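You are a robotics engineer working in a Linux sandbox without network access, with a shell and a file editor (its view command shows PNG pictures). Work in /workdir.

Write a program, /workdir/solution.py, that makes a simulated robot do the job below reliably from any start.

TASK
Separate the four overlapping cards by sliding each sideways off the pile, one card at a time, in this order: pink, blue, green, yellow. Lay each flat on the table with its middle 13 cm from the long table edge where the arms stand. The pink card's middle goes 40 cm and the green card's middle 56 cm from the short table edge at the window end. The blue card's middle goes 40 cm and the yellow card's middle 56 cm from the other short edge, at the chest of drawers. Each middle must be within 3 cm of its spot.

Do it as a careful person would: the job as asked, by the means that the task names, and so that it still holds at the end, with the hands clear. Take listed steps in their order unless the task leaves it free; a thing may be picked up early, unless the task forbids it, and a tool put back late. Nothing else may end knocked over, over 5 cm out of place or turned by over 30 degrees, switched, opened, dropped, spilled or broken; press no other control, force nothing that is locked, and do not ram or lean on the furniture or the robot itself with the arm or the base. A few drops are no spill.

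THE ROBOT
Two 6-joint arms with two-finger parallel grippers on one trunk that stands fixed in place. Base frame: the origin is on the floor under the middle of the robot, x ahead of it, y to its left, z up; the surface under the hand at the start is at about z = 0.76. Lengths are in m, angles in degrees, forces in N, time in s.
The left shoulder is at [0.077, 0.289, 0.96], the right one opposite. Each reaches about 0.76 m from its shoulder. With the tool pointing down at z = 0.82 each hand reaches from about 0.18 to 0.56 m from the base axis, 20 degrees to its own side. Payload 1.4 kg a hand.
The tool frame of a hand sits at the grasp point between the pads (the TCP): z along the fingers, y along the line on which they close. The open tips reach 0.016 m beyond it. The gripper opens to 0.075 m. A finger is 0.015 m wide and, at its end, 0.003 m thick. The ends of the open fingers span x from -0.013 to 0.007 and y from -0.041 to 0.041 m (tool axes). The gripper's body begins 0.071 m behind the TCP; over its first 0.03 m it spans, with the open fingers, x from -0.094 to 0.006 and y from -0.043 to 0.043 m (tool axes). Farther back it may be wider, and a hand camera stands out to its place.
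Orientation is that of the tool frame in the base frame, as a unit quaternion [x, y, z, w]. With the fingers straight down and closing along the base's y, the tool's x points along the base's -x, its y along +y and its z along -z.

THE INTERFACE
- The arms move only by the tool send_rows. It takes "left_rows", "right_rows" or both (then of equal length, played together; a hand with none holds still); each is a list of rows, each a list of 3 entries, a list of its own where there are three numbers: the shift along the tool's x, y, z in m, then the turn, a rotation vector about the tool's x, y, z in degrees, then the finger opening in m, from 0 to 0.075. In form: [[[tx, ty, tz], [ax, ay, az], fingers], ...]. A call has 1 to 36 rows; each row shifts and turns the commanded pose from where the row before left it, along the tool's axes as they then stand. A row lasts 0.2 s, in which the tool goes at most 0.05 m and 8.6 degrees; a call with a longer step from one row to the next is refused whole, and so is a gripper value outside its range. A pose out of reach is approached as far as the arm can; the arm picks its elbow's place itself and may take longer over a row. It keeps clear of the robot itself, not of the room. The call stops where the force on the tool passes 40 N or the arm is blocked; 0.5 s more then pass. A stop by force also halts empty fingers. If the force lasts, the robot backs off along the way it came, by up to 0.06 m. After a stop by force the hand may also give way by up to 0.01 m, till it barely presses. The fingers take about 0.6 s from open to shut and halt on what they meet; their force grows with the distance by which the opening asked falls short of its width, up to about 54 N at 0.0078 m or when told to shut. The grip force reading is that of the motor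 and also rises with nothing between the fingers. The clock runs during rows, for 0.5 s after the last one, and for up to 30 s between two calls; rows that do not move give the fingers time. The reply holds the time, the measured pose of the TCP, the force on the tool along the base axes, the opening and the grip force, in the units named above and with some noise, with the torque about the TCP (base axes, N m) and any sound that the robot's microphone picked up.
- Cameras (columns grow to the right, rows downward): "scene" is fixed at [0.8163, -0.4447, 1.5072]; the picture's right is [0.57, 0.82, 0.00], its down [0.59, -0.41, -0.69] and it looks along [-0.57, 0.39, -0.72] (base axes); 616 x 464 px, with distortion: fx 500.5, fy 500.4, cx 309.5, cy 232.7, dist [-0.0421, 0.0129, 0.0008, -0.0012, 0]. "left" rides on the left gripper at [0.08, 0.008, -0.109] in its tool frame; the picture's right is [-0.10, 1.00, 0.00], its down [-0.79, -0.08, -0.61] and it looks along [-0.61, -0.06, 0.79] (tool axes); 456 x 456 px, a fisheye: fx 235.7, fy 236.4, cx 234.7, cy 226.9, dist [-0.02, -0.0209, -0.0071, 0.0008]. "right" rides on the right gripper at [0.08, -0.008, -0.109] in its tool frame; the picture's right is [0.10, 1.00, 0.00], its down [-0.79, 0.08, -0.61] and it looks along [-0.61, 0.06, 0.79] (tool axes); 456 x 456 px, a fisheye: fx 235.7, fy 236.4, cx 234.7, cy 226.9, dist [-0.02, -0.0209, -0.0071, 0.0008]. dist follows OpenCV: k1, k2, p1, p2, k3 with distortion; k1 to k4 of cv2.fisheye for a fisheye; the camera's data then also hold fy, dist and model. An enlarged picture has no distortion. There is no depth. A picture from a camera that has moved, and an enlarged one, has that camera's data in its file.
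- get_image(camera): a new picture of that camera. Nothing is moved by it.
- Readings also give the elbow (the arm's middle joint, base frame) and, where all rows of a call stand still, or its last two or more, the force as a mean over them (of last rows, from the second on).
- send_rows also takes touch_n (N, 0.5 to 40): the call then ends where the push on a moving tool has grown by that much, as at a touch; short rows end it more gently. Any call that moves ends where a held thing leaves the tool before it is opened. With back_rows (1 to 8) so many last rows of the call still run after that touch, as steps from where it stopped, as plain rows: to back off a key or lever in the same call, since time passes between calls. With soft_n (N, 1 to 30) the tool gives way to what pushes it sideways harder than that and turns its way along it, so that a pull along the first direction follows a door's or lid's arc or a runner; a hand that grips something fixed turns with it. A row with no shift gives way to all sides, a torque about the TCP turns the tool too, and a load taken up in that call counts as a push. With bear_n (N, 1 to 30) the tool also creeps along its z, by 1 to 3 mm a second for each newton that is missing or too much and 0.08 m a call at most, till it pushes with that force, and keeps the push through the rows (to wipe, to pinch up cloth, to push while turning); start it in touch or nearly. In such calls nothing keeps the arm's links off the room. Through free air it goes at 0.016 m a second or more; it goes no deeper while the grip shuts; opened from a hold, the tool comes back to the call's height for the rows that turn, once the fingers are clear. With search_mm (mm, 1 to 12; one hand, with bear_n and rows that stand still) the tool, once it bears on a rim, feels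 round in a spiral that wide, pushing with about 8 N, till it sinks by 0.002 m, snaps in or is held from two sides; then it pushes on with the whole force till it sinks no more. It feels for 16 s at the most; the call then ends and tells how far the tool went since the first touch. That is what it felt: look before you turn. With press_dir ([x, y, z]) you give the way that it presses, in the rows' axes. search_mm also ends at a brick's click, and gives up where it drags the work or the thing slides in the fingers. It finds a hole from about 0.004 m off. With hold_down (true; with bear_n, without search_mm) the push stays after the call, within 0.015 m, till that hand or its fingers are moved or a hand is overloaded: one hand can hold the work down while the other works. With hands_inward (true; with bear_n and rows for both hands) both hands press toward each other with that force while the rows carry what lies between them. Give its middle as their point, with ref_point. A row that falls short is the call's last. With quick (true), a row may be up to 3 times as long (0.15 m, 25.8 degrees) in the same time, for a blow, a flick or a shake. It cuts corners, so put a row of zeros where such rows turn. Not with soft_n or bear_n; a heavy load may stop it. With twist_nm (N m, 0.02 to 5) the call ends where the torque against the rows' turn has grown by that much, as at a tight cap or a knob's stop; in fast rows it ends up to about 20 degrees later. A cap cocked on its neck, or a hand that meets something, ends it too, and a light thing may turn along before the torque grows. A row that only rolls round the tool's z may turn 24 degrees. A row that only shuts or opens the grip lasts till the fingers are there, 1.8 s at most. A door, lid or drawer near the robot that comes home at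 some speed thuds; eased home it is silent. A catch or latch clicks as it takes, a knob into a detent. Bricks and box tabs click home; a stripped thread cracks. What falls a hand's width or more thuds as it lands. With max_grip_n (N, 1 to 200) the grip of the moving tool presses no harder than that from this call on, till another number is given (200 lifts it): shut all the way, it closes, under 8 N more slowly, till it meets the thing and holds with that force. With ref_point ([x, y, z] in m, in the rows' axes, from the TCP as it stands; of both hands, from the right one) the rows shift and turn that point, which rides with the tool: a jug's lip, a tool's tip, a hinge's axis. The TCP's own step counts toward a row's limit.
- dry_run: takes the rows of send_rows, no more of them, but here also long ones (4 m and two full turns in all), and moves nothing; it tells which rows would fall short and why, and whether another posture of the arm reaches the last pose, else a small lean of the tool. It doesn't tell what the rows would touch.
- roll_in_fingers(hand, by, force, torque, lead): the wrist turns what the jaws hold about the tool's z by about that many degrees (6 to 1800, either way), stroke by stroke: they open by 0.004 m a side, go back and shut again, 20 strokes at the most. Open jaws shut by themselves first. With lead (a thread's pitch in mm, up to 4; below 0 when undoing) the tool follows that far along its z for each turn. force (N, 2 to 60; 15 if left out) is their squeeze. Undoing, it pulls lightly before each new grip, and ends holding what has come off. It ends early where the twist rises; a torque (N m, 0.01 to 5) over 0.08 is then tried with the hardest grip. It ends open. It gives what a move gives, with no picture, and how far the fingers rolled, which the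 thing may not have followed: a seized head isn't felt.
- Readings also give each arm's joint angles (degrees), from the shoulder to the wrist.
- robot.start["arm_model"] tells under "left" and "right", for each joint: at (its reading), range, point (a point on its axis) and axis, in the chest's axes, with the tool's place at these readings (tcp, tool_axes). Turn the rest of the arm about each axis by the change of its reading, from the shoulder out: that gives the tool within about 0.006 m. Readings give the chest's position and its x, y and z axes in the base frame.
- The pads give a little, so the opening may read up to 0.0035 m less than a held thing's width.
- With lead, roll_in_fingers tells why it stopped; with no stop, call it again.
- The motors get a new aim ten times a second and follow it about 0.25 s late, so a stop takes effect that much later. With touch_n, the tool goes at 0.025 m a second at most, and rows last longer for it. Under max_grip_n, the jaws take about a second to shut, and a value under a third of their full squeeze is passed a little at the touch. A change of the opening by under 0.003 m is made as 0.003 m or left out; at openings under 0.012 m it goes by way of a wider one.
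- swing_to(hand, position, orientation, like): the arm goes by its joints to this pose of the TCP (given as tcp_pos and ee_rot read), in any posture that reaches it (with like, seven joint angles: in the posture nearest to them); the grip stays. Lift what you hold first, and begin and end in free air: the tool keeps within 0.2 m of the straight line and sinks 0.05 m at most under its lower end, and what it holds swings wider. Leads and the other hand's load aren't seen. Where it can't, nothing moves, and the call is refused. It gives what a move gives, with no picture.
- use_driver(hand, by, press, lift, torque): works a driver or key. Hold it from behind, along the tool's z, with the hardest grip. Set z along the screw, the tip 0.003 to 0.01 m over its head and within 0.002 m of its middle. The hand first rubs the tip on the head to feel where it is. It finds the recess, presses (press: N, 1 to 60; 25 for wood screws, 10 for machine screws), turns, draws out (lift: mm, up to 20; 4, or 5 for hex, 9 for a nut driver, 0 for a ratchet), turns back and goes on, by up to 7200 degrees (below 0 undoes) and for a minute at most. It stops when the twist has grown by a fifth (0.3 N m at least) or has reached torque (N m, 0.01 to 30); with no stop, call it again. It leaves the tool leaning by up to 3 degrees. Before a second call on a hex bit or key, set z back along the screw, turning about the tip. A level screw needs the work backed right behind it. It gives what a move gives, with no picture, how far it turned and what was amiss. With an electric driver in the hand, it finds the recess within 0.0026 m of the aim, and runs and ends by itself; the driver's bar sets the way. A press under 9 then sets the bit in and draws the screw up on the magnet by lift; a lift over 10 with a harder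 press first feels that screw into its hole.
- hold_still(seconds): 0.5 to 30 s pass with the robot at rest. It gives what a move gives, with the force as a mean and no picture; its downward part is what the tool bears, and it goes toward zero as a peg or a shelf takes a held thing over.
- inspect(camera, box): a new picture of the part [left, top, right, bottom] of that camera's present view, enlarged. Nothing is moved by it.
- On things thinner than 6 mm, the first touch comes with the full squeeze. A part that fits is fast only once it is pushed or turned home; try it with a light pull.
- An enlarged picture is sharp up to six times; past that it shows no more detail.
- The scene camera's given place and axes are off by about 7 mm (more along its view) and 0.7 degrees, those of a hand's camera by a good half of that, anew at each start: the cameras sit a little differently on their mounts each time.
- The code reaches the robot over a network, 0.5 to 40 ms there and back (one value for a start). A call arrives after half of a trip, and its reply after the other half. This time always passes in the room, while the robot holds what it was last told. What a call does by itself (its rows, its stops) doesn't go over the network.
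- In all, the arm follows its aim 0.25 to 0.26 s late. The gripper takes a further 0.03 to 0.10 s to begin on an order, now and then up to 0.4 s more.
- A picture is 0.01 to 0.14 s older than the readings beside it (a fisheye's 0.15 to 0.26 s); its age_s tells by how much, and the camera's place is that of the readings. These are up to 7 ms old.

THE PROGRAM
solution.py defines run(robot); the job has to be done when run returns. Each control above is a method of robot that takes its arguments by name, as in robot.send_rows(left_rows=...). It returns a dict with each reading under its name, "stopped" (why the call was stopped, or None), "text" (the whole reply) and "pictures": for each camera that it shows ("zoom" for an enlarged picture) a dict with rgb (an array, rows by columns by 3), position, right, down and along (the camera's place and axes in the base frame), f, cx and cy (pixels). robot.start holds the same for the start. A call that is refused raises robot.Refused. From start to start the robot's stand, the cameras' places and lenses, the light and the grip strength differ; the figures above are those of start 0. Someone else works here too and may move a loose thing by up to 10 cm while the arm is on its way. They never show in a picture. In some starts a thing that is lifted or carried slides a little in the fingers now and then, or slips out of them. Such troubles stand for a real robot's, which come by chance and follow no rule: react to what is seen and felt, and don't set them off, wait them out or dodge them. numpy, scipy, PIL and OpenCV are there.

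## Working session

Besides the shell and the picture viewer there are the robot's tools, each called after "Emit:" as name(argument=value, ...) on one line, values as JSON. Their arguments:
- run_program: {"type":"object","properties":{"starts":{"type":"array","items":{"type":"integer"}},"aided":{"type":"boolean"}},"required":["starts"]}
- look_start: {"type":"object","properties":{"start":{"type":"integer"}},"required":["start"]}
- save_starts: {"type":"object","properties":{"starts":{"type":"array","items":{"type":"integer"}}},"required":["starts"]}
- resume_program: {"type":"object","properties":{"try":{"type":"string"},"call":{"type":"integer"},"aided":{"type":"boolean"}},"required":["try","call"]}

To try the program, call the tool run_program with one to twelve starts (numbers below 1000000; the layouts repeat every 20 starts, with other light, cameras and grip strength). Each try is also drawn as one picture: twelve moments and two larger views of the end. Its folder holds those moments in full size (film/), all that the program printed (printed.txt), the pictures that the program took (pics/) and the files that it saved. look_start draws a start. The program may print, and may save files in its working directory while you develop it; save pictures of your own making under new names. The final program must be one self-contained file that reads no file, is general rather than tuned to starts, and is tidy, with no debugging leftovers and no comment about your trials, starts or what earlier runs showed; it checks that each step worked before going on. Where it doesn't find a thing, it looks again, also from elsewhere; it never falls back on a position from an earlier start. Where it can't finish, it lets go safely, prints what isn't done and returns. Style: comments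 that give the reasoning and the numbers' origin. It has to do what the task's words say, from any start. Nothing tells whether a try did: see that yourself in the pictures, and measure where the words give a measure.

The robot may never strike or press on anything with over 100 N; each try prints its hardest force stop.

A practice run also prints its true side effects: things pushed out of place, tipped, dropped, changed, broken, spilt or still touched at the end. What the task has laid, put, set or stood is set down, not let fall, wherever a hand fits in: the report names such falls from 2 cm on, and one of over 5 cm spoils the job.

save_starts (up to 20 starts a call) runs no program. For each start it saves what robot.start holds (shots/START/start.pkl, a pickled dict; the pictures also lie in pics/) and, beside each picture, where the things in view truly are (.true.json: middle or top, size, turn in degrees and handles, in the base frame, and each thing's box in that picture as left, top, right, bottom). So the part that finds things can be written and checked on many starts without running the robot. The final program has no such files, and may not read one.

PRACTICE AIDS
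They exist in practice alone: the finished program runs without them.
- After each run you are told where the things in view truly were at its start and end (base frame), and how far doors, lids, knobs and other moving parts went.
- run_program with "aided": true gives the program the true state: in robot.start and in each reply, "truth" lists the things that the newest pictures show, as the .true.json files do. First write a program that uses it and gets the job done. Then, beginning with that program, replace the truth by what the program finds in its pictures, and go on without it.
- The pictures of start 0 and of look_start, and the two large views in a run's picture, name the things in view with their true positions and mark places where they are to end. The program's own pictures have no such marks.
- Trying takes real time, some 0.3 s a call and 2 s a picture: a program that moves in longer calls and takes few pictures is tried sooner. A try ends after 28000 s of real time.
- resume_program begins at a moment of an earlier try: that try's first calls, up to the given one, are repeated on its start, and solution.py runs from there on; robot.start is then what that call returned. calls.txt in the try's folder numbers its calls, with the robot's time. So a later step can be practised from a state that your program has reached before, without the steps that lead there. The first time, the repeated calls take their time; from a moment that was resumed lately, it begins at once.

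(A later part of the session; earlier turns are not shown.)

```bash
cd /workdir; d=$(ls -d runs/*|tail -1); cut -c1-420 $d/printed.txt | sed 's/  */ /g'; cat > sheet.py <<'E'
import sys,numpy as np,cv2
out,cols,w=sys.argv[1],int(sys.argv[2]),int(sys.argv[3]); ims=[]
for f in sys.argv[4:]:
    im=cv2.imread(f); im=cv2.resize(im,(w,int(im.shape[0]*w/im.shape[1])),interpolation=cv2.INTER_AREA); cv2.putText(im,f.replace('runs/','').replace('/pics',''),(3,14),0,0.45,(0,0,255),1); ims.append(im)
h=max(i.shape[0] for i in ims); ims=[np.pad(i,((0,h-i.shape[0]),(0,0),(0,0))) for i in ims]
while len(ims)%cols: ims.append(ims[0]*0)
cv2.imwrite(out,np.vstack([np.hstack(ims[i:i+cols]) for i in range(0,len(ims),cols)]))
E
python3 sheet.py v/a.png 4 400 $(ls $d/pics/*.png | grep -v 000_ | head -12)
```

```text
go right t 5.5 tip [ 0.4499 -0.0604 0.8329] lag [-0. -0. 3.] [ 0.7 -0.1 0.2] F [-8.7, -6.2, -0.4] 
10 0 0 left hand would fall short: row 12, 13, 14, 15, 16, 17, 18, 19, 20, 21, 22, 23, 24, 25, 26, 27, 28, 29, 30, 31, 32, 33 (row 12: the arm would meet the other arm; short by 0.004 m and 0.0 degrees; no clear posture reaches the last pose from here)
go right t 8.9 tip [ 0.4491 -0.0608 0.8313] lag [-1. -1. 1.] [ 0.5 -0.4 0.1] F [-8.2, -5.0, -0.5] 
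15 10 0 left hand would fall short: row 23, 24, 25, 26, 27, 28, 29, 30, 31, 32, 33 (row 23: the arm would meet the other arm; short by 0.003 m and 0.0 degrees; no clear posture reaches the last pose from here; it does with the tool turned by [-29.0, -1.0, -8.0] degrees about the base axes)
go left t 10.1 tip [0.45 0.0807 0.8322] lag [0. 1. 2.] [-0.2 -0.1 -0.1] F [-7.6, 5.1, 0.1] 
go right t 14.5 tip [ 0.4479 -0.0616 0.8316] lag [-2. -2. 2.] [0.2 0. 0.4] F [-7.4, -3.6, 0.0] 
15 20 0 every row is in reach
go right t 19.0 tip [ 0.4493 -0.0598 0.8315] lag [-1. 0. 2.] [ 0.5 -0.3 0.1] F [-8.1, -3.9, 0.2] 
15 10 30 left hand would fall short: row 31, 32, 33 (row 31: the arm would meet the other arm; short by 0.004 m and 0.0 degrees; no clear posture reaches the last pose from here; it does with the tool turned by [-13.0, -8.0, -2.0] degrees about the base axes)
go right t 25.6 tip [ 0.4498 -0.0609 0.8317] lag [-0. -1. 2.] [ 0.5 -0.1 0.4] F [-7.5, -4.3, -0.1] 
15 10 -30 left hand would fall short: row 16, 17, 18, 19, 20, 21, 22, 23, 24, 25, 26, 27, 28, 29, 30, 31, 32, 33 (row 16: the arm would meet the other arm; short by 0.006 m and 0.0 degrees; no clear posture reaches the last pose from here)
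go left t 29.9 tip [0.4024 0.4014 0.9895] lag [ 2. -19. -10.] [-0.3 -1.7 -1.6] F [-3.1, -1.5, -0.7] 
 | left hand out of reach, approached as far as the arm can: row 11 (row 11: joint 4 at its end (1 is at the shoulder); short by 0.02 m and 2.0 degrees)
[-14.9, 28.5, 0.0, 62.6, 87.3, 89.2, -16.4]
go right t 32.6 tip [ 0.4025 -0.4019 0.9889] lag [ 3. 18. -11.] [ 0.7 -1.5 0. ] F [0.4, 0.1, 0.6] 
 | right hand out of reach, approached as far as the arm can: row 11 (row 11: joint 4 at its end (1 is at the shoulder); short by 0.02 m and 1.0 degrees)
[-15.3, 28.9, 0.0, 62.2, 87.6, 88.9, -15.3]
go left t 33.3 tip [0.4025 0.4016 0.9895] lag [ 2. -18. -10.] [ -0.5 -13.7 -1.4] F [-2.5, -1.3, -1.5] 
 | left hand out of reach, approached as far as the arm can: row 1 (row 1: joint 4 at its end (1 is at the shoulder); short by 0.002 m and 4.0 degrees)
[-14.9, 28.6, 0.0, 62.6, 87.3, 89.2, -16.4]
go right t 34.0 tip [ 0.4025 -0.402 0.9888] lag [ 3. 18. -11.] [ 0.7 -13.5 -0.1] F [-2.0, 1.1, -0.1] 
 | right hand out of reach, approached as far as the arm can: row 1 (row 1: joint 4 at its end (1 is at the shoulder); short by 0.002 m and 4.0 degrees)
[-15.3, 28.9, 0.0, 62.2, 87.6, 88.9, -15.3]
go left t 35.5 tip [0.4101 0.4029 1.0374] lag [-10. -17. -13.] [ -0.3 -12.1 -1.8] F [1.7, 0.5, 0.5] 
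[-16.3, 22.4, 0.0, 59.7, 86.4, 86.1, -17.7]
go right t 37.0 tip [ 0.4092 -0.4029 1.0334] lag [-11. 17. -17.] [ 0.7 -11.7 -0.3] F [0.0, 0.0, -1.5] 
[-16.5, 22.4, 0.0, 60.6, 86.0, 86.1, -15.8]
go left t 40.9 tip [0.4248 0.4826 0.9892] lag [ 5. -17. -11.] [ -0.4 -12.4 -1.9] F [1.8, 0.0, 0.2] 
[-23.5, 14.9, 0.0, 83.2, 70.7, 84.6, -114.8]
go right t 44.8 tip [ 0.4214 -0.4824 0.9885] lag [ 1. 18. -12.] [ 0.6 -12.3 -0.3] F [2.8, -0.9, 1.0] 
[-23.5, 14.6, 0.0, 83.7, 70.6, 84.5, -112.7]
go left t 51.8 tip [0.4184 0.2842 0.991 ] lag [ -2. -16. -9.] [ -0.5 -12.7 -1.6] F [3.3, 0.9, 1.2] 
[-5.4, 7.4, 0.0, 92.1, 68.1, 88.1, 83.1]
go right t 58.7 tip [ 0.4222 -0.2848 0.9909] lag [ 2. 15. -9.] [ 0.9 -12.6 -0.1] F [3.3, -1.4, 1.7] 
[-5.5, 7.9, 0.0, 91.6, 68.1, 88.1, 84.8]
go left t 62.6 tip [0.4505 0.4309 1.0003] lag [ 0. -19. 0.] [ 0.2 -13.3 -1.6] F [-5.7, -2.6, -3.7] 
[-18.3, 30.7, 0.0, 56.2, 80.5, 85.9, -19.4]
go right t 66.5 tip [ 0.4507 -0.4325 0.9992] lag [ 1. 18. -1.] [ 0.1 -13.1 -0.1] F [-5.8, 2.3, -3.2] 
[-18.7, 31.2, 0.0, 55.7, 80.7, 85.8, -18.1]



 
```

View /workdir/v/a.png

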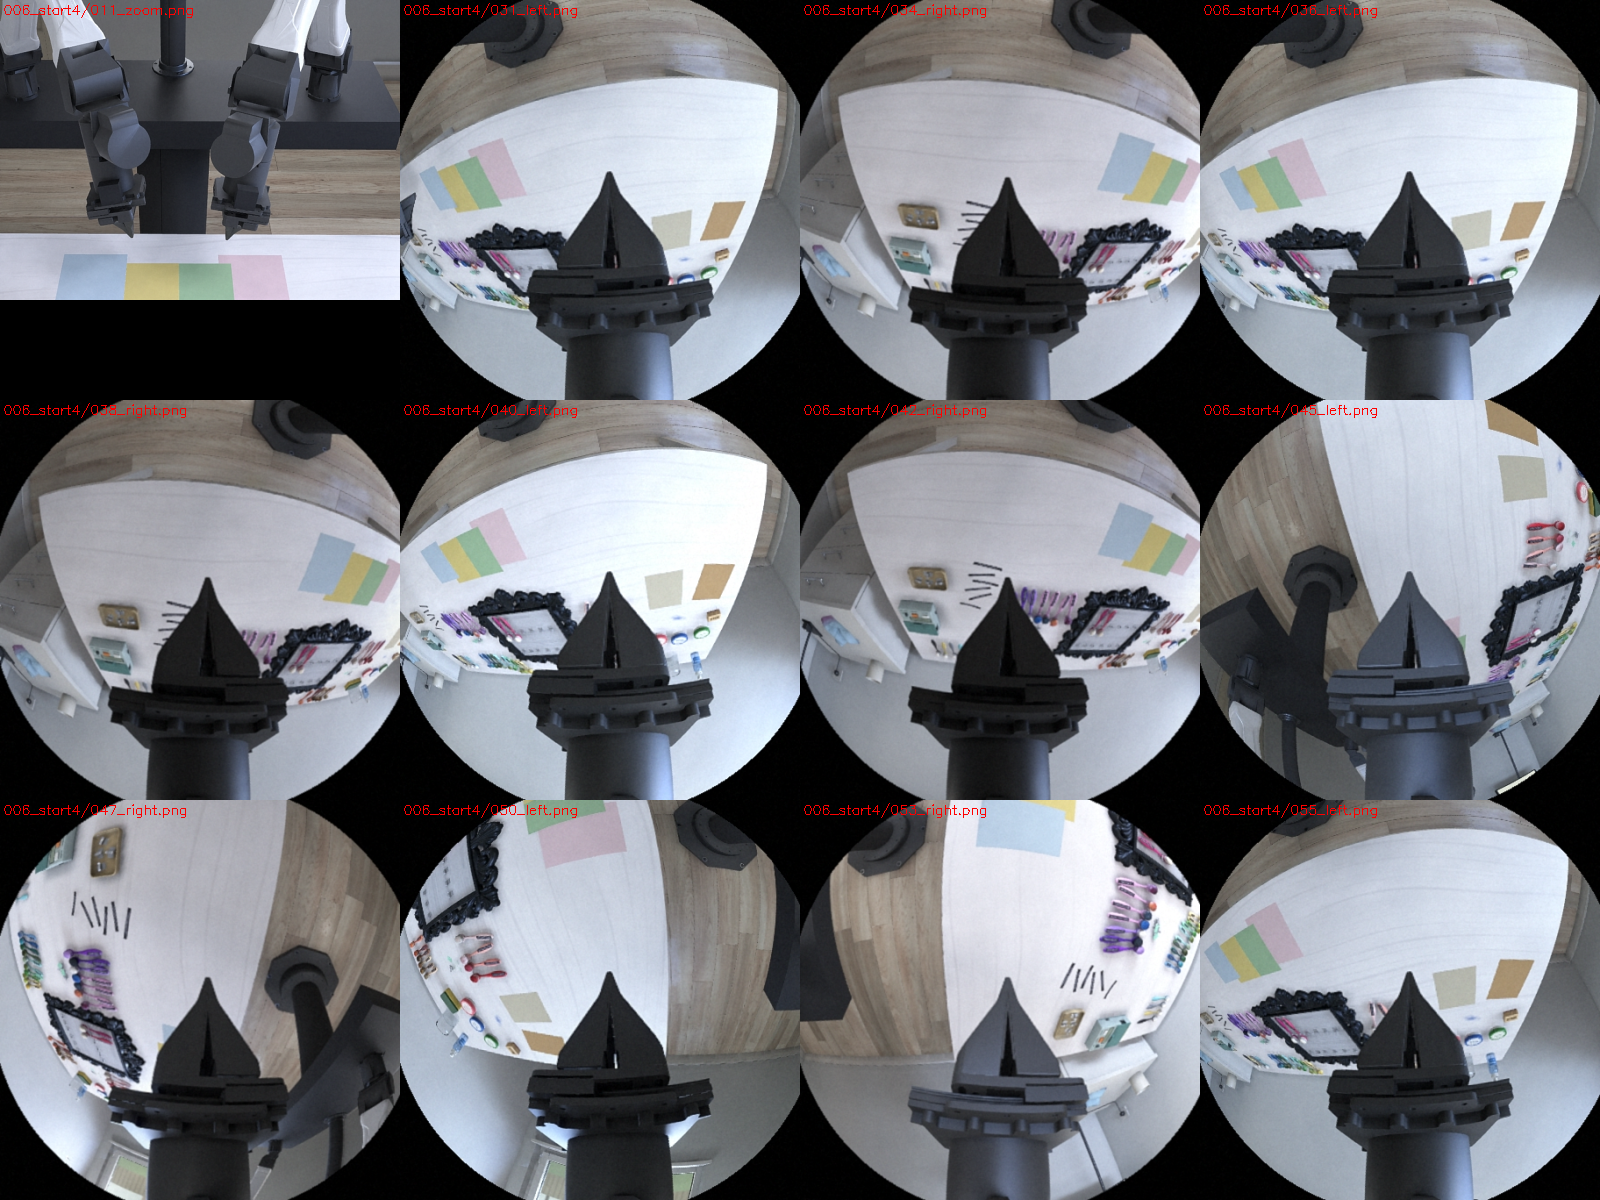

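```bash
cd /workdir; cat > parts/aided.py <<'E'
import pickle
import numpy as np
from scipy.spatial.transform import Rotation as Rot
np.set_printoptions(precision=3, suppress=True, linewidth=200)

ORDER = ("pink", "blue", "green", "yellow")
SPOTS = {"pink": ("left", 0.40), "blue": ("right", 0.40), "green": ("left", 0.56), "yellow": ("right", 0.56)}
SIGN = {"left": 1.0, "right": -1.0}
OTHER = {"left": "right", "right": "left"}
TABLE_Z = 0.76
HALF = np.array([0.074, 0.0525])
DOWN = Rot.from_quat([0, 1, 0, 0])
TIP = np.array([0.0, 0.0, 0.016])

def turn(a):
    return np.array([[np.cos(a), -np.sin(a)], [np.sin(a), np.cos(a)]])

def depth_in(card, pts):
    return (HALF - np.abs((pts - card[:2]) @ turn(card[2]))).min(axis=-1)

def points_on(card):
    u, v = np.meshgrid(np.linspace(-1, 1, 51), np.linspace(-1, 1, 37))
    return (np.stack([u.ravel(), v.ravel()], 1) * HALF) @ turn(card[2]).T + card[:2]

class Arms:
    def __init__(self, robot):
        self.robot = robot
        self.reply = robot.start
        self.aim = {s: self.measured(s) for s in SIGN}

    def measured(self, side):
        rot = Rot.from_quat(self.reply[side + "_ee_rot"])
        return np.array(self.reply[side + "_tcp_pos"]) + rot.apply(TIP), rot

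    def move(self, targets, speed):
        count = 1
        for side, (tip, rot) in targets.items():
            tip0, rot0 = self.aim[side]
            count = max(count, np.linalg.norm(tip - tip0) / (0.2 * speed), np.degrees((rot0.inv() * rot).magnitude()) / 5)
        count = int(np.ceil(count))
        rows = {}
        for side, (tip, rot) in targets.items():
            tip0, rot0 = self.aim[side]
            shift = ((tip - rot.apply(TIP)) - (tip0 - rot0.apply(TIP))) / count
            spin = (rot0.inv() * rot).as_rotvec() / count
            rows[side] = [[(rot0 * Rot.from_rotvec(i * spin)).inv().apply(shift).tolist(), np.degrees(spin).tolist(), 0.0] for i in range(count)]
            rows[side] += [[[0, 0, 0], [0, 0, 0], 0.0]] * 2
            self.aim[side] = (np.array(tip, float), rot)
        for first in range(0, count + 2, 36):
            self.reply = self.robot.send_rows(**{s + "_rows": r[first:first + 36] for s, r in rows.items()})
            if self.reply["stopped"] or "short by" in self.reply["text"]:
                print("!!", self.reply["text"])
                for side in targets:
                    self.aim[side] = self.measured(side)
                return False
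        return True

    def shift(self, side, by, speed):
        tip, rot = self.aim[side]
        return self.move({side: (tip + by, rot)}, speed)

    def posture(self, side, places, sideways):
        base = np.array(self.robot.start["arm_model"][side]["point"][0][:2])
        far = max(places, key=lambda p: np.linalg.norm(p - base))
        outward = (far - base) / np.linalg.norm(far - base)
        for extra in range(0, 31, 2):
            lean = np.array([10.0, -SIGN[side] * sideways]) + extra * outward
            rot = Rot.from_rotvec([lean[1], -lean[0], 0], degrees=True) * DOWN
            wrist = rot.apply([-0.044, 0, -0.257])[:2]
            if max(np.linalg.norm(p + wrist - base) for p in places) < 0.48:
                break
        return rot

    def press(self, side, depth):
        self.shift(side, [0, 0, TABLE_Z + 0.005 - depth - self.aim[side][0][2]], 0.025)
        for _ in range(4):
            missing = depth - (self.measured(side)[0][2] - self.aim[side][0][2])
            if abs(missing) < 0.002:
                return True
            self.shift(side, [0, 0, -missing], 0.025)
        return False

    def release(self, side):
        self.move({side: (self.measured(side)[0], self.aim[side][1])}, 0.05)
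        self.shift(side, [0, 0, 0.06], 0.06)

def run(robot):
    arms = Arms(robot)
    log = []
    strip = [t for t in robot.start["truth"] if t["name"] == "front table strip"][0]["top"]
    edge, mid = strip[0] - 0.13, strip[1]
    goals = {n: np.array([edge + 0.13, mid + SIGN[s] * (0.78 - d)]) for n, (s, d) in SPOTS.items()}
    def truth(r):
        c = sorted([t for t in r["truth"] if t["name"] == "blank card" and t["centre"][0] < edge + 0.3], key=lambda t: t["centre"][1])
        if len(c) != 4: print("only", len(c), "cards"); return None
        return {n: np.array([*t["centre"][:2], np.radians(t["yaw"] + 90)]) for n, t in zip(("blue", "yellow", "green", "pink"), c)}
    LOOK = Rot.from_euler("y", -8, degrees=True) * DOWN
    def look(x, y, tag="look"):
        arms.move({s: (np.array([x, y + SIGN[s] * 0.40, 1.0]), LOOK) for s in SIGN}, 0.2)
        pics = {}
        for cam in ("scene", "left", "right"):
            r = robot.get_image(camera=cam); pics[cam] = r["pictures"][cam]
        cards = truth(r)
        log.append(dict(tag=tag, pics=pics, cards=cards, edge=edge, mid=mid))
        return cards
    def fmt(c): return " ".join("%s %.3f %.3f %.0f |" % (n[0], *c[n][:2], np.degrees(c[n][2])) for n in ORDER)
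    print("start", fmt(truth(robot.start)))
    look(0.38, 0.0, "first")
    for _ in range(20):
        cards = look(edge + 0.08, mid)
        print("look ", fmt(cards))
        todo = [n for n in ORDER if np.linalg.norm(cards[n][:2] - goals[n]) > 0.010]
        if not todo:
            break
        name = todo[0]; card = cards[name]; side = SPOTS[name][0]
        others = [cards[n] for n in ORDER if n != name]
        pts = points_on(card)
        touching = [o for o in others if depth_in(o, pts).max() > -0.003]
        way = goals[name] - card[:2]
        way *= min(1, (0.07 if touching else 0.2) / np.linalg.norm(way))
        room = np.min([depth_in(card, pts)] + [-depth_in(o, pts) for o in others], axis=0)
        at = pts[np.argmax(np.minimum(room, 0.04) - 0.2 * np.linalg.norm(pts - (card[:2] - 0.06 * way), axis=1))]
        targets = {side: (np.append(at, TABLE_Z + 0.045), arms.posture(side, [at, at + way], 5))}
        if touching:
            hp = points_on(touching[0])
            hp = hp[depth_in(touching[0], hp) > 0.02]
            hold = hp[np.argmax(-depth_in(card, hp) - 0.2 * np.linalg.norm(hp - touching[0][:2], axis=1))]
            targets[OTHER[side]] = (np.append(hold, TABLE_Z + 0.045), arms.posture(OTHER[side], [hold], 18))
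            print("   hold", hold, "apart", np.linalg.norm(hold - at).round(3))
        arms.move(targets, 0.15)
        pics = {}
        for cam in targets:
            r = robot.get_image(camera=cam); pics[cam] = r["pictures"][cam]
        r = robot.get_image(camera="scene"); pics["scene"] = r["pictures"]["scene"]
        now = truth(r) or cards
        log.append(dict(tag="hover", name=name, pics=pics, cards=now, edge=edge, mid=mid))
        if max(np.linalg.norm(now[n][:2] - cards[n][:2]) for n in ORDER) > 0.005:
            print("MOVED", fmt(now)); continue
        if touching:
            arms.press(OTHER[side], 0.014)
        arms.press(side, 0.022)
        c0 = truth(arms.reply) or cards
        t0 = arms.measured(side)[0]
        end = t0[:2] + way * 1.12
        arms.shift(side, np.append(way * 1.12, 0), 0.04)
        for _ in range(2):
            rest = end - arms.measured(side)[0][:2]
            if np.linalg.norm(rest) < 0.003: break
            arms.shift(side, np.append(rest, 0), 0.03)
        t1 = arms.measured(side)[0]; c1 = truth(arms.reply) or cards
        print("   ", name, "way", way, "tip", t1 - t0, "z %.3f" % t0[2], "card", (c1[name] - c0[name])[:2], "lag", t1 - arms.aim[side][0], "F", arms.reply[side + "_contact_force"])
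        arms.release(side)
        if touching:
            arms.release(OTHER[side])
    print("errors", {n: (1000 * (cards[n][:2] - goals[n])).round().tolist() for n in ORDER})
    pickle.dump(log, open("log.pkl", "wb"))
    print("\n" * 3 + " " * 2500)
E
cp parts/aided.py solution.py
```

```text
(no output)
```

Emit:
run_program(starts=[1,2,6,7], aided=true)

```text
start 1: the program ran to its end; ended at 200 s after 131 calls; force stops 0; side effects: none; picture: runs/007_start1/film.png
truly, at the start (base frame, m): blank card middle [0.39, 0.23, 0.76], turned -90.0 degrees; front table strip top [0.395, 0.1, 0.76], turned -90.0 degrees; blank card middle [0.39, -0.025, 0.761], turned -90.0 degrees; blank card middle [0.41, 0.145, 0.761], turned -90.0 degrees; blank card middle [0.41, 0.06, 0.761], turned -90.0 degrees; blending brush middle [0.716, 0.376, 0.772], turned -11.0 degrees; first lower clip tongue middle [0.754, 0.234, 0.776], turned to -0.0 degrees (shut 0.0, open 28.0); blending brush middle [0.728, 0.419, 0.772], turned 8.0 degrees; blending brush middle [0.724, 0.455, 0.772], turned -1.0 degrees; second lower clip tongue middle [0.755, 0.194, 0.776], turned to -0.0 degrees (shut 0.0, open 28.0); label strip middle [0.542, -0.337, 0.76], its own corners [[0.545, -0.3, 0.761], [0.53, -0.372, 0.761], [0.539, -0.374, 0.761], [0.554, -0.302, 0.761]], 100% lying open; blending brush middle [0.721, 0.492, 0.772], turned -1.0 degrees; blank card middle [0.65, 0.615, 0.76], turned -86.0 degrees; third lower clip tongue middle [0.755, 0.155, 0.776], turned to -0.0 degrees (shut 0.0, open 28.0); blending brush middle [0.675, -0.079, 0.772], turned 9.0 degrees
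truly, at the end (base frame, m): blank card middle [0.398, 0.481, 0.76], turned -89.0 degrees; front table strip top [0.395, 0.1, 0.76], turned -90.0 degrees; blank card middle [0.397, -0.287, 0.76], turned -95.0 degrees; blank card middle [0.399, 0.327, 0.76], turned -89.0 degrees; blank card middle [0.393, -0.123, 0.76], turned -92.0 degrees; label strip middle [0.542, -0.337, 0.76], its own corners [[0.545, -0.3, 0.761], [0.53, -0.372, 0.761], [0.539, -0.374, 0.761], [0.554, -0.302, 0.761]], 100% lying open; label strip middle [0.574, -0.352, 0.761], its own corners [[0.565, -0.318, 0.762], [0.574, -0.387, 0.762], [0.583, -0.386, 0.762], [0.574, -0.317, 0.762]], 100% lying open; label strip middle [0.602, -0.341, 0.761], its own corners [[0.603, -0.306, 0.762], [0.592, -0.375, 0.763], [0.601, -0.376, 0.763], [0.612, -0.307, 0.762]], 100% lying open; label strip middle [0.63, -0.363, 0.76], its own corners [[0.616, -0.328, 0.761], [0.635, -0.401, 0.761], [0.643, -0.398, 0.761], [0.625, -0.326, 0.761]], 100% lying open; adhesive clip middle [0.607, -0.468, 0.765], turned -78.0 degrees; clip tray middle [0.595, -0.5, 0.768], turned -90.0 degrees; label strip middle [0.662, -0.356, 0.761], its own corners [[0.641, -0.325, 0.761], [0.675, -0.392, 0.761], [0.683, -0.387, 0.761], [0.649, -0.321, 0.761]], 100% lying open; blank card middle [0.65, 0.615, 0.76], turned -86.0 degrees; blending brush middle [0.672, -0.229, 0.772], turned 4.0 degrees; blending brush middle [0.679, -0.203, 0.772], turned 5.0 degrees; blending brush middle [0.694, -0.253, 0.772], turned 7.0 degrees
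truly, parts that move: first lower clip tongue turns from 0 (shut) to 28 (open) degrees: -0 at the start, -0 to -0 on the way, -0 at the end; second lower clip tongue turns from 0 (shut) to 28 (open) degrees: -0 at the start, -0 to -0 on the way, -0 at the end; third lower clip tongue turns from 0 (shut) to 28 (open) degrees: -0 at the start, -0 to -0 on the way, -0 at the end; fourth lower clip tongue turns from 0 (shut) to 28 (open) degrees: -0 at the start, -0 to -0 on the way, -0 at the end; fifth lower clip tongue turns from 0 (shut) to 28 (open) degrees: -0 at the start, -0 to -0 on the way, -0 at the end; loose clip tongue turns from 0 (shut) to 28 (open) degrees: -0 at the start, -0 to -0 on the way, -0 at the end; loose clip tongue turns from 0 (shut) to 28 (open) degrees: -0 at the start, -0 to -0 on the way, -0 at the end; loose clip tongue turns from 0 (shut) to 28 (open) degrees: -0 at the start, -0 to -0 on the way, -0 at the end

start 2: the program ran to its end; ended at 372 s after 288 calls; force stops 0; side effects: none; picture: runs/007_start2/film.png
truly, at the start (base frame, m): blank card middle [0.34, 0.13, 0.76], turned -90.0 degrees; front table strip top [0.345, 0.0, 0.76], turned -90.0 degrees; blank card middle [0.34, -0.125, 0.761], turned -90.0 degrees; blank card middle [0.36, 0.045, 0.761], turned -90.0 degrees; blank card middle [0.36, -0.04, 0.761], turned -90.0 degrees; blending brush middle [0.625, -0.179, 0.772], turned 9.0 degrees; label strip middle [0.492, -0.437, 0.76], its own corners [[0.495, -0.4, 0.761], [0.48, -0.472, 0.761], [0.489, -0.474, 0.761], [0.504, -0.402, 0.761]], 100% lying open; first lower clip tongue middle [0.704, 0.134, 0.776], turned to -0.0 degrees (shut 0.0, open 28.0); blending brush middle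 [0.628, -0.244, 0.772], turned -1.0 degrees; second lower clip tongue middle [0.705, 0.095, 0.776], turned to -0.0 degrees (shut 0.0, open 28.0); blending brush middle [0.637, -0.21, 0.772], turned -5.0 degrees; third lower clip tongue middle [0.705, 0.055, 0.776], turned to -0.0 degrees (shut 0.0, open 28.0); blending brush middle [0.626, -0.273, 0.772], turned 1.0 degrees; blending brush middle [0.666, 0.276, 0.772], turned -11.0 degrees
truly, at the end (base frame, m): blank card middle [0.361, 0.385, 0.76], turned -89.0 degrees; front table strip top [0.345, 0.0, 0.76], turned -90.0 degrees; blank card middle [0.341, -0.124, 0.761], turned -90.0 degrees; blank card middle [0.362, 0.047, 0.76], turned -91.0 degrees; blank card middle [0.361, -0.038, 0.761], turned -90.0 degrees; blank card middle [0.6, 0.515, 0.76], turned -86.0 degrees; blending brush middle [0.671, 0.393, 0.772], turned -1.0 degrees; label strip middle [0.492, -0.437, 0.76], its own corners [[0.495, -0.4, 0.761], [0.48, -0.472, 0.761], [0.489, -0.474, 0.761], [0.504, -0.402, 0.761]], 100% lying open; blending brush middle [0.674, 0.355, 0.772], turned -1.0 degrees; blending brush middle [0.677, 0.319, 0.772], turned 8.0 degrees; blending brush middle [0.666, 0.276, 0.772], turned -11.0 degrees; label strip middle [0.524, -0.452, 0.761], its own corners [[0.515, -0.418, 0.762], [0.524, -0.487, 0.762], [0.533, -0.486, 0.762], [0.524, -0.417, 0.762]], 100% lying open; blank card middle [0.59, 0.665, 0.76], turned -97.0 degrees; label strip middle [0.552, -0.441, 0.761], its own corners [[0.553, -0.406, 0.762], [0.542, -0.475, 0.763], [0.551, -0.476, 0.763], [0.562, -0.407, 0.762]], 100% lying open; label strip middle [0.58, -0.463, 0.76], its own corners [[0.567, -0.428, 0.761], [0.585, -0.5, 0.761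], [0.593, -0.498, 0.761], [0.575, -0.426, 0.761]], 100% lying open; adhesive clip middle [0.531, -0.598, 0.765], turned -10.0 degrees
truly, parts that move: first lower clip tongue turns from 0 (shut) to 28 (open) degrees: -0 at the start, -0 to -0 on the way, -0 at the end; second lower clip tongue turns from 0 (shut) to 28 (open) degrees: -0 at the start, -0 to -0 on the way, -0 at the end; third lower clip tongue turns from 0 (shut) to 28 (open) degrees: -0 at the start, -0 to -0 on the way, -0 at the end; fourth lower clip tongue turns from 0 (shut) to 28 (open) degrees: -0 at the start, -0 to -0 on the way, -0 at the end; fifth lower clip tongue turns from 0 (shut) to 28 (open) degrees: -0 at the start, -0 to -0 on the way, -0 at the end; sixth lower clip tongue turns from 0 (shut) to 28 (open) degrees: -0 at the start, -0 to -0 on the way, -0 at the end

start 6: the program ran to its end; ended at 361 s after 289 calls; force stops 0; side effects: none; picture: runs/007_start6/film.png
truly, at the start (base frame, m): blank card middle [0.39, 0.18, 0.76], turned -90.0 degrees; front table strip top [0.395, 0.05, 0.76], turned -90.0 degrees; blank card middle [0.39, -0.075, 0.761], turned -90.0 degrees; blank card middle [0.41, 0.095, 0.761], turned -90.0 degrees; blank card middle [0.41, 0.01, 0.761], turned -90.0 degrees; label strip middle [0.542, -0.387, 0.76], its own corners [[0.545, -0.35, 0.761], [0.53, -0.422, 0.761], [0.539, -0.424, 0.761], [0.554, -0.352, 0.761]], 100% lying open; blending brush middle [0.675, -0.129, 0.772], turned 9.0 degrees; blending brush middle [0.678, -0.194, 0.772], turned -1.0 degrees; blending brush middle [0.676, -0.223, 0.772], turned 1.0 degrees; blending brush middle [0.687, -0.16, 0.772], turned -5.0 degrees; label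 strip middle [0.574, -0.402, 0.761], its own corners [[0.565, -0.368, 0.762], [0.574, -0.437, 0.762], [0.583, -0.436, 0.762], [0.574, -0.367, 0.762]], 100% lying open; blending brush middle [0.679, -0.253, 0.772], turned 5.0 degrees; label strip middle [0.602, -0.391, 0.761], its own corners [[0.603, -0.356, 0.762], [0.592, -0.425, 0.763], [0.601, -0.426, 0.763], [0.612, -0.357, 0.762]], 100% lying open; blending brush middle [0.672, -0.279, 0.772], turned 4.0 degrees; blending brush middle [0.694, -0.303, 0.772], turned 7.0 degrees; label strip middle [0.63, -0.413, 0.76], its own corners [[0.616, -0.378, 0.761], [0.635, -0.451, 0.761], [0.643, -0.448, 0.761], [0.625, -0.376, 0.761]], 100% lying open
truly, at the end (base frame, m): blank card middle [0.408, 0.43, 0.76], turned -88.0 degrees; front table strip top [0.395, 0.05, 0.76], turned -90.0 degrees; blank card middle [0.391, -0.074, 0.761], turned -90.0 degrees; blank card middle [0.411, 0.096, 0.76], turned -90.0 degrees; blank card middle [0.411, 0.011, 0.761], turned -90.0 degrees; blank card middle [0.65, 0.565, 0.76], turned -86.0 degrees; label strip middle [0.542, -0.387, 0.76], its own corners [[0.545, -0.35, 0.761], [0.53, -0.422, 0.761], [0.539, -0.424, 0.761], [0.554, -0.352, 0.761]], 100% lying open; blending brush middle [0.721, 0.442, 0.772], turned -1.0 degrees; blending brush middle [0.724, 0.405, 0.772], turned -1.0 degrees; blending brush middle [0.716, 0.326, 0.772], turned -11.0 degrees; blending brush middle [0.728, 0.369, 0.772], turned 8.0 degrees; label strip middle [0.574, -0.402, 0.761], its own corners [[0.565, -0.368, 0.762], [0.574, -0.437, 0.762], [0.583, -0.436, 0.762], [0.574, -0.367, 0.762]], 100% lying open; label strip middle [0.602, -0.391, 0.761], its own corners [[0.603, -0.356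, 0.762], [0.592, -0.425, 0.763], [0.601, -0.426, 0.763], [0.612, -0.357, 0.762]], 100% lying open; blank card middle [0.64, 0.715, 0.76], turned -97.0 degrees; label strip middle [0.63, -0.413, 0.76], its own corners [[0.616, -0.378, 0.761], [0.635, -0.451, 0.761], [0.643, -0.448, 0.761], [0.625, -0.376, 0.761]], 100% lying open; clip tray middle [0.595, -0.55, 0.768], turned -90.0 degrees
truly, parts that move: loose clip tongue turns from 0 (shut) to 28 (open) degrees: -0 at the start, -0 to -0 on the way, -0 at the end

start 7: the program ran to its end; ended at 412 s after 296 calls; force stops 0; side effects: none; picture: runs/007_start7/film.png
truly, at the start (base frame, m): blank card middle [0.49, 0.08, 0.76], turned -90.0 degrees; front table strip top [0.495, -0.05, 0.76], turned -90.0 degrees; blank card middle [0.49, -0.175, 0.761], turned -90.0 degrees; blank card middle [0.51, -0.005, 0.761], turned -90.0 degrees; blank card middle [0.51, -0.09, 0.761], turned -90.0 degrees
truly, at the end (base frame, m): blank card middle [0.493, 0.33, 0.76], turned -88.0 degrees; front table strip top [0.495, -0.05, 0.76], turned -90.0 degrees; blank card middle [0.488, -0.424, 0.76], turned -93.0 degrees; blank card middle [0.498, 0.17, 0.76], turned -86.0 degrees; blank card middle [0.473, -0.261, 0.76], turned -91.0 degrees; label strip middle [0.642, -0.487, 0.76], its own corners [[0.645, -0.451, 0.761], [0.63, -0.522, 0.761], [0.639, -0.524, 0.761], [0.654, -0.452, 0.761]], 100% lying open; label strip middle [0.674, -0.502, 0.761], its own corners [[0.665, -0.468, 0.762], [0.674, -0.537, 0.762], [0.683, -0.536, 0.762], [0.674, -0.467, 0.762]], 100% lying open; label strip middle [0.702, -0.491, 0.761], its own corners [[0.703, -0.456, 0.762], [0.692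, -0.525, 0.763], [0.701, -0.526, 0.763], [0.712, -0.457, 0.762]], 100% lying open; blending brush middle [0.775, -0.229, 0.772], turned 9.0 degrees; blending brush middle [0.778, -0.294, 0.772], turned -1.0 degrees; blending brush middle [0.776, -0.323, 0.772], turned 1.0 degrees; blending brush middle [0.787, -0.26, 0.772], turned -5.0 degrees; blending brush middle [0.779, -0.353, 0.772], turned 5.0 degrees; blending brush middle [0.772, -0.379, 0.772], turned 4.0 degrees; label strip middle [0.73, -0.513, 0.76], its own corners [[0.716, -0.478, 0.761], [0.735, -0.551, 0.761], [0.743, -0.548, 0.761], [0.725, -0.476, 0.761]], 100% lying open; blank card middle [0.75, 0.465, 0.76], turned -86.0 degrees
truly, parts that move: first lower clip tongue turns from 0 (shut) to 28 (open) degrees: -0 at the start, -0 to -0 on the way, -0 at the end; loose clip tongue turns from 0 (shut) to 28 (open) degrees: -0 at the start, -0 to -0 on the way, -0 at the end; loose clip tongue turns from 0 (shut) to 28 (open) degrees: -0 at the start, -0 to -0 on the way, -0 at the end; loose clip tongue turns from 0 (shut) to 28 (open) degrees: -0 at the start, -0 to -0 on the way, -0 at the end; loose clip tongue turns from 0 (shut) to 28 (open) degrees: -0 at the start, -0 to -0 on the way, -0 at the end
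```

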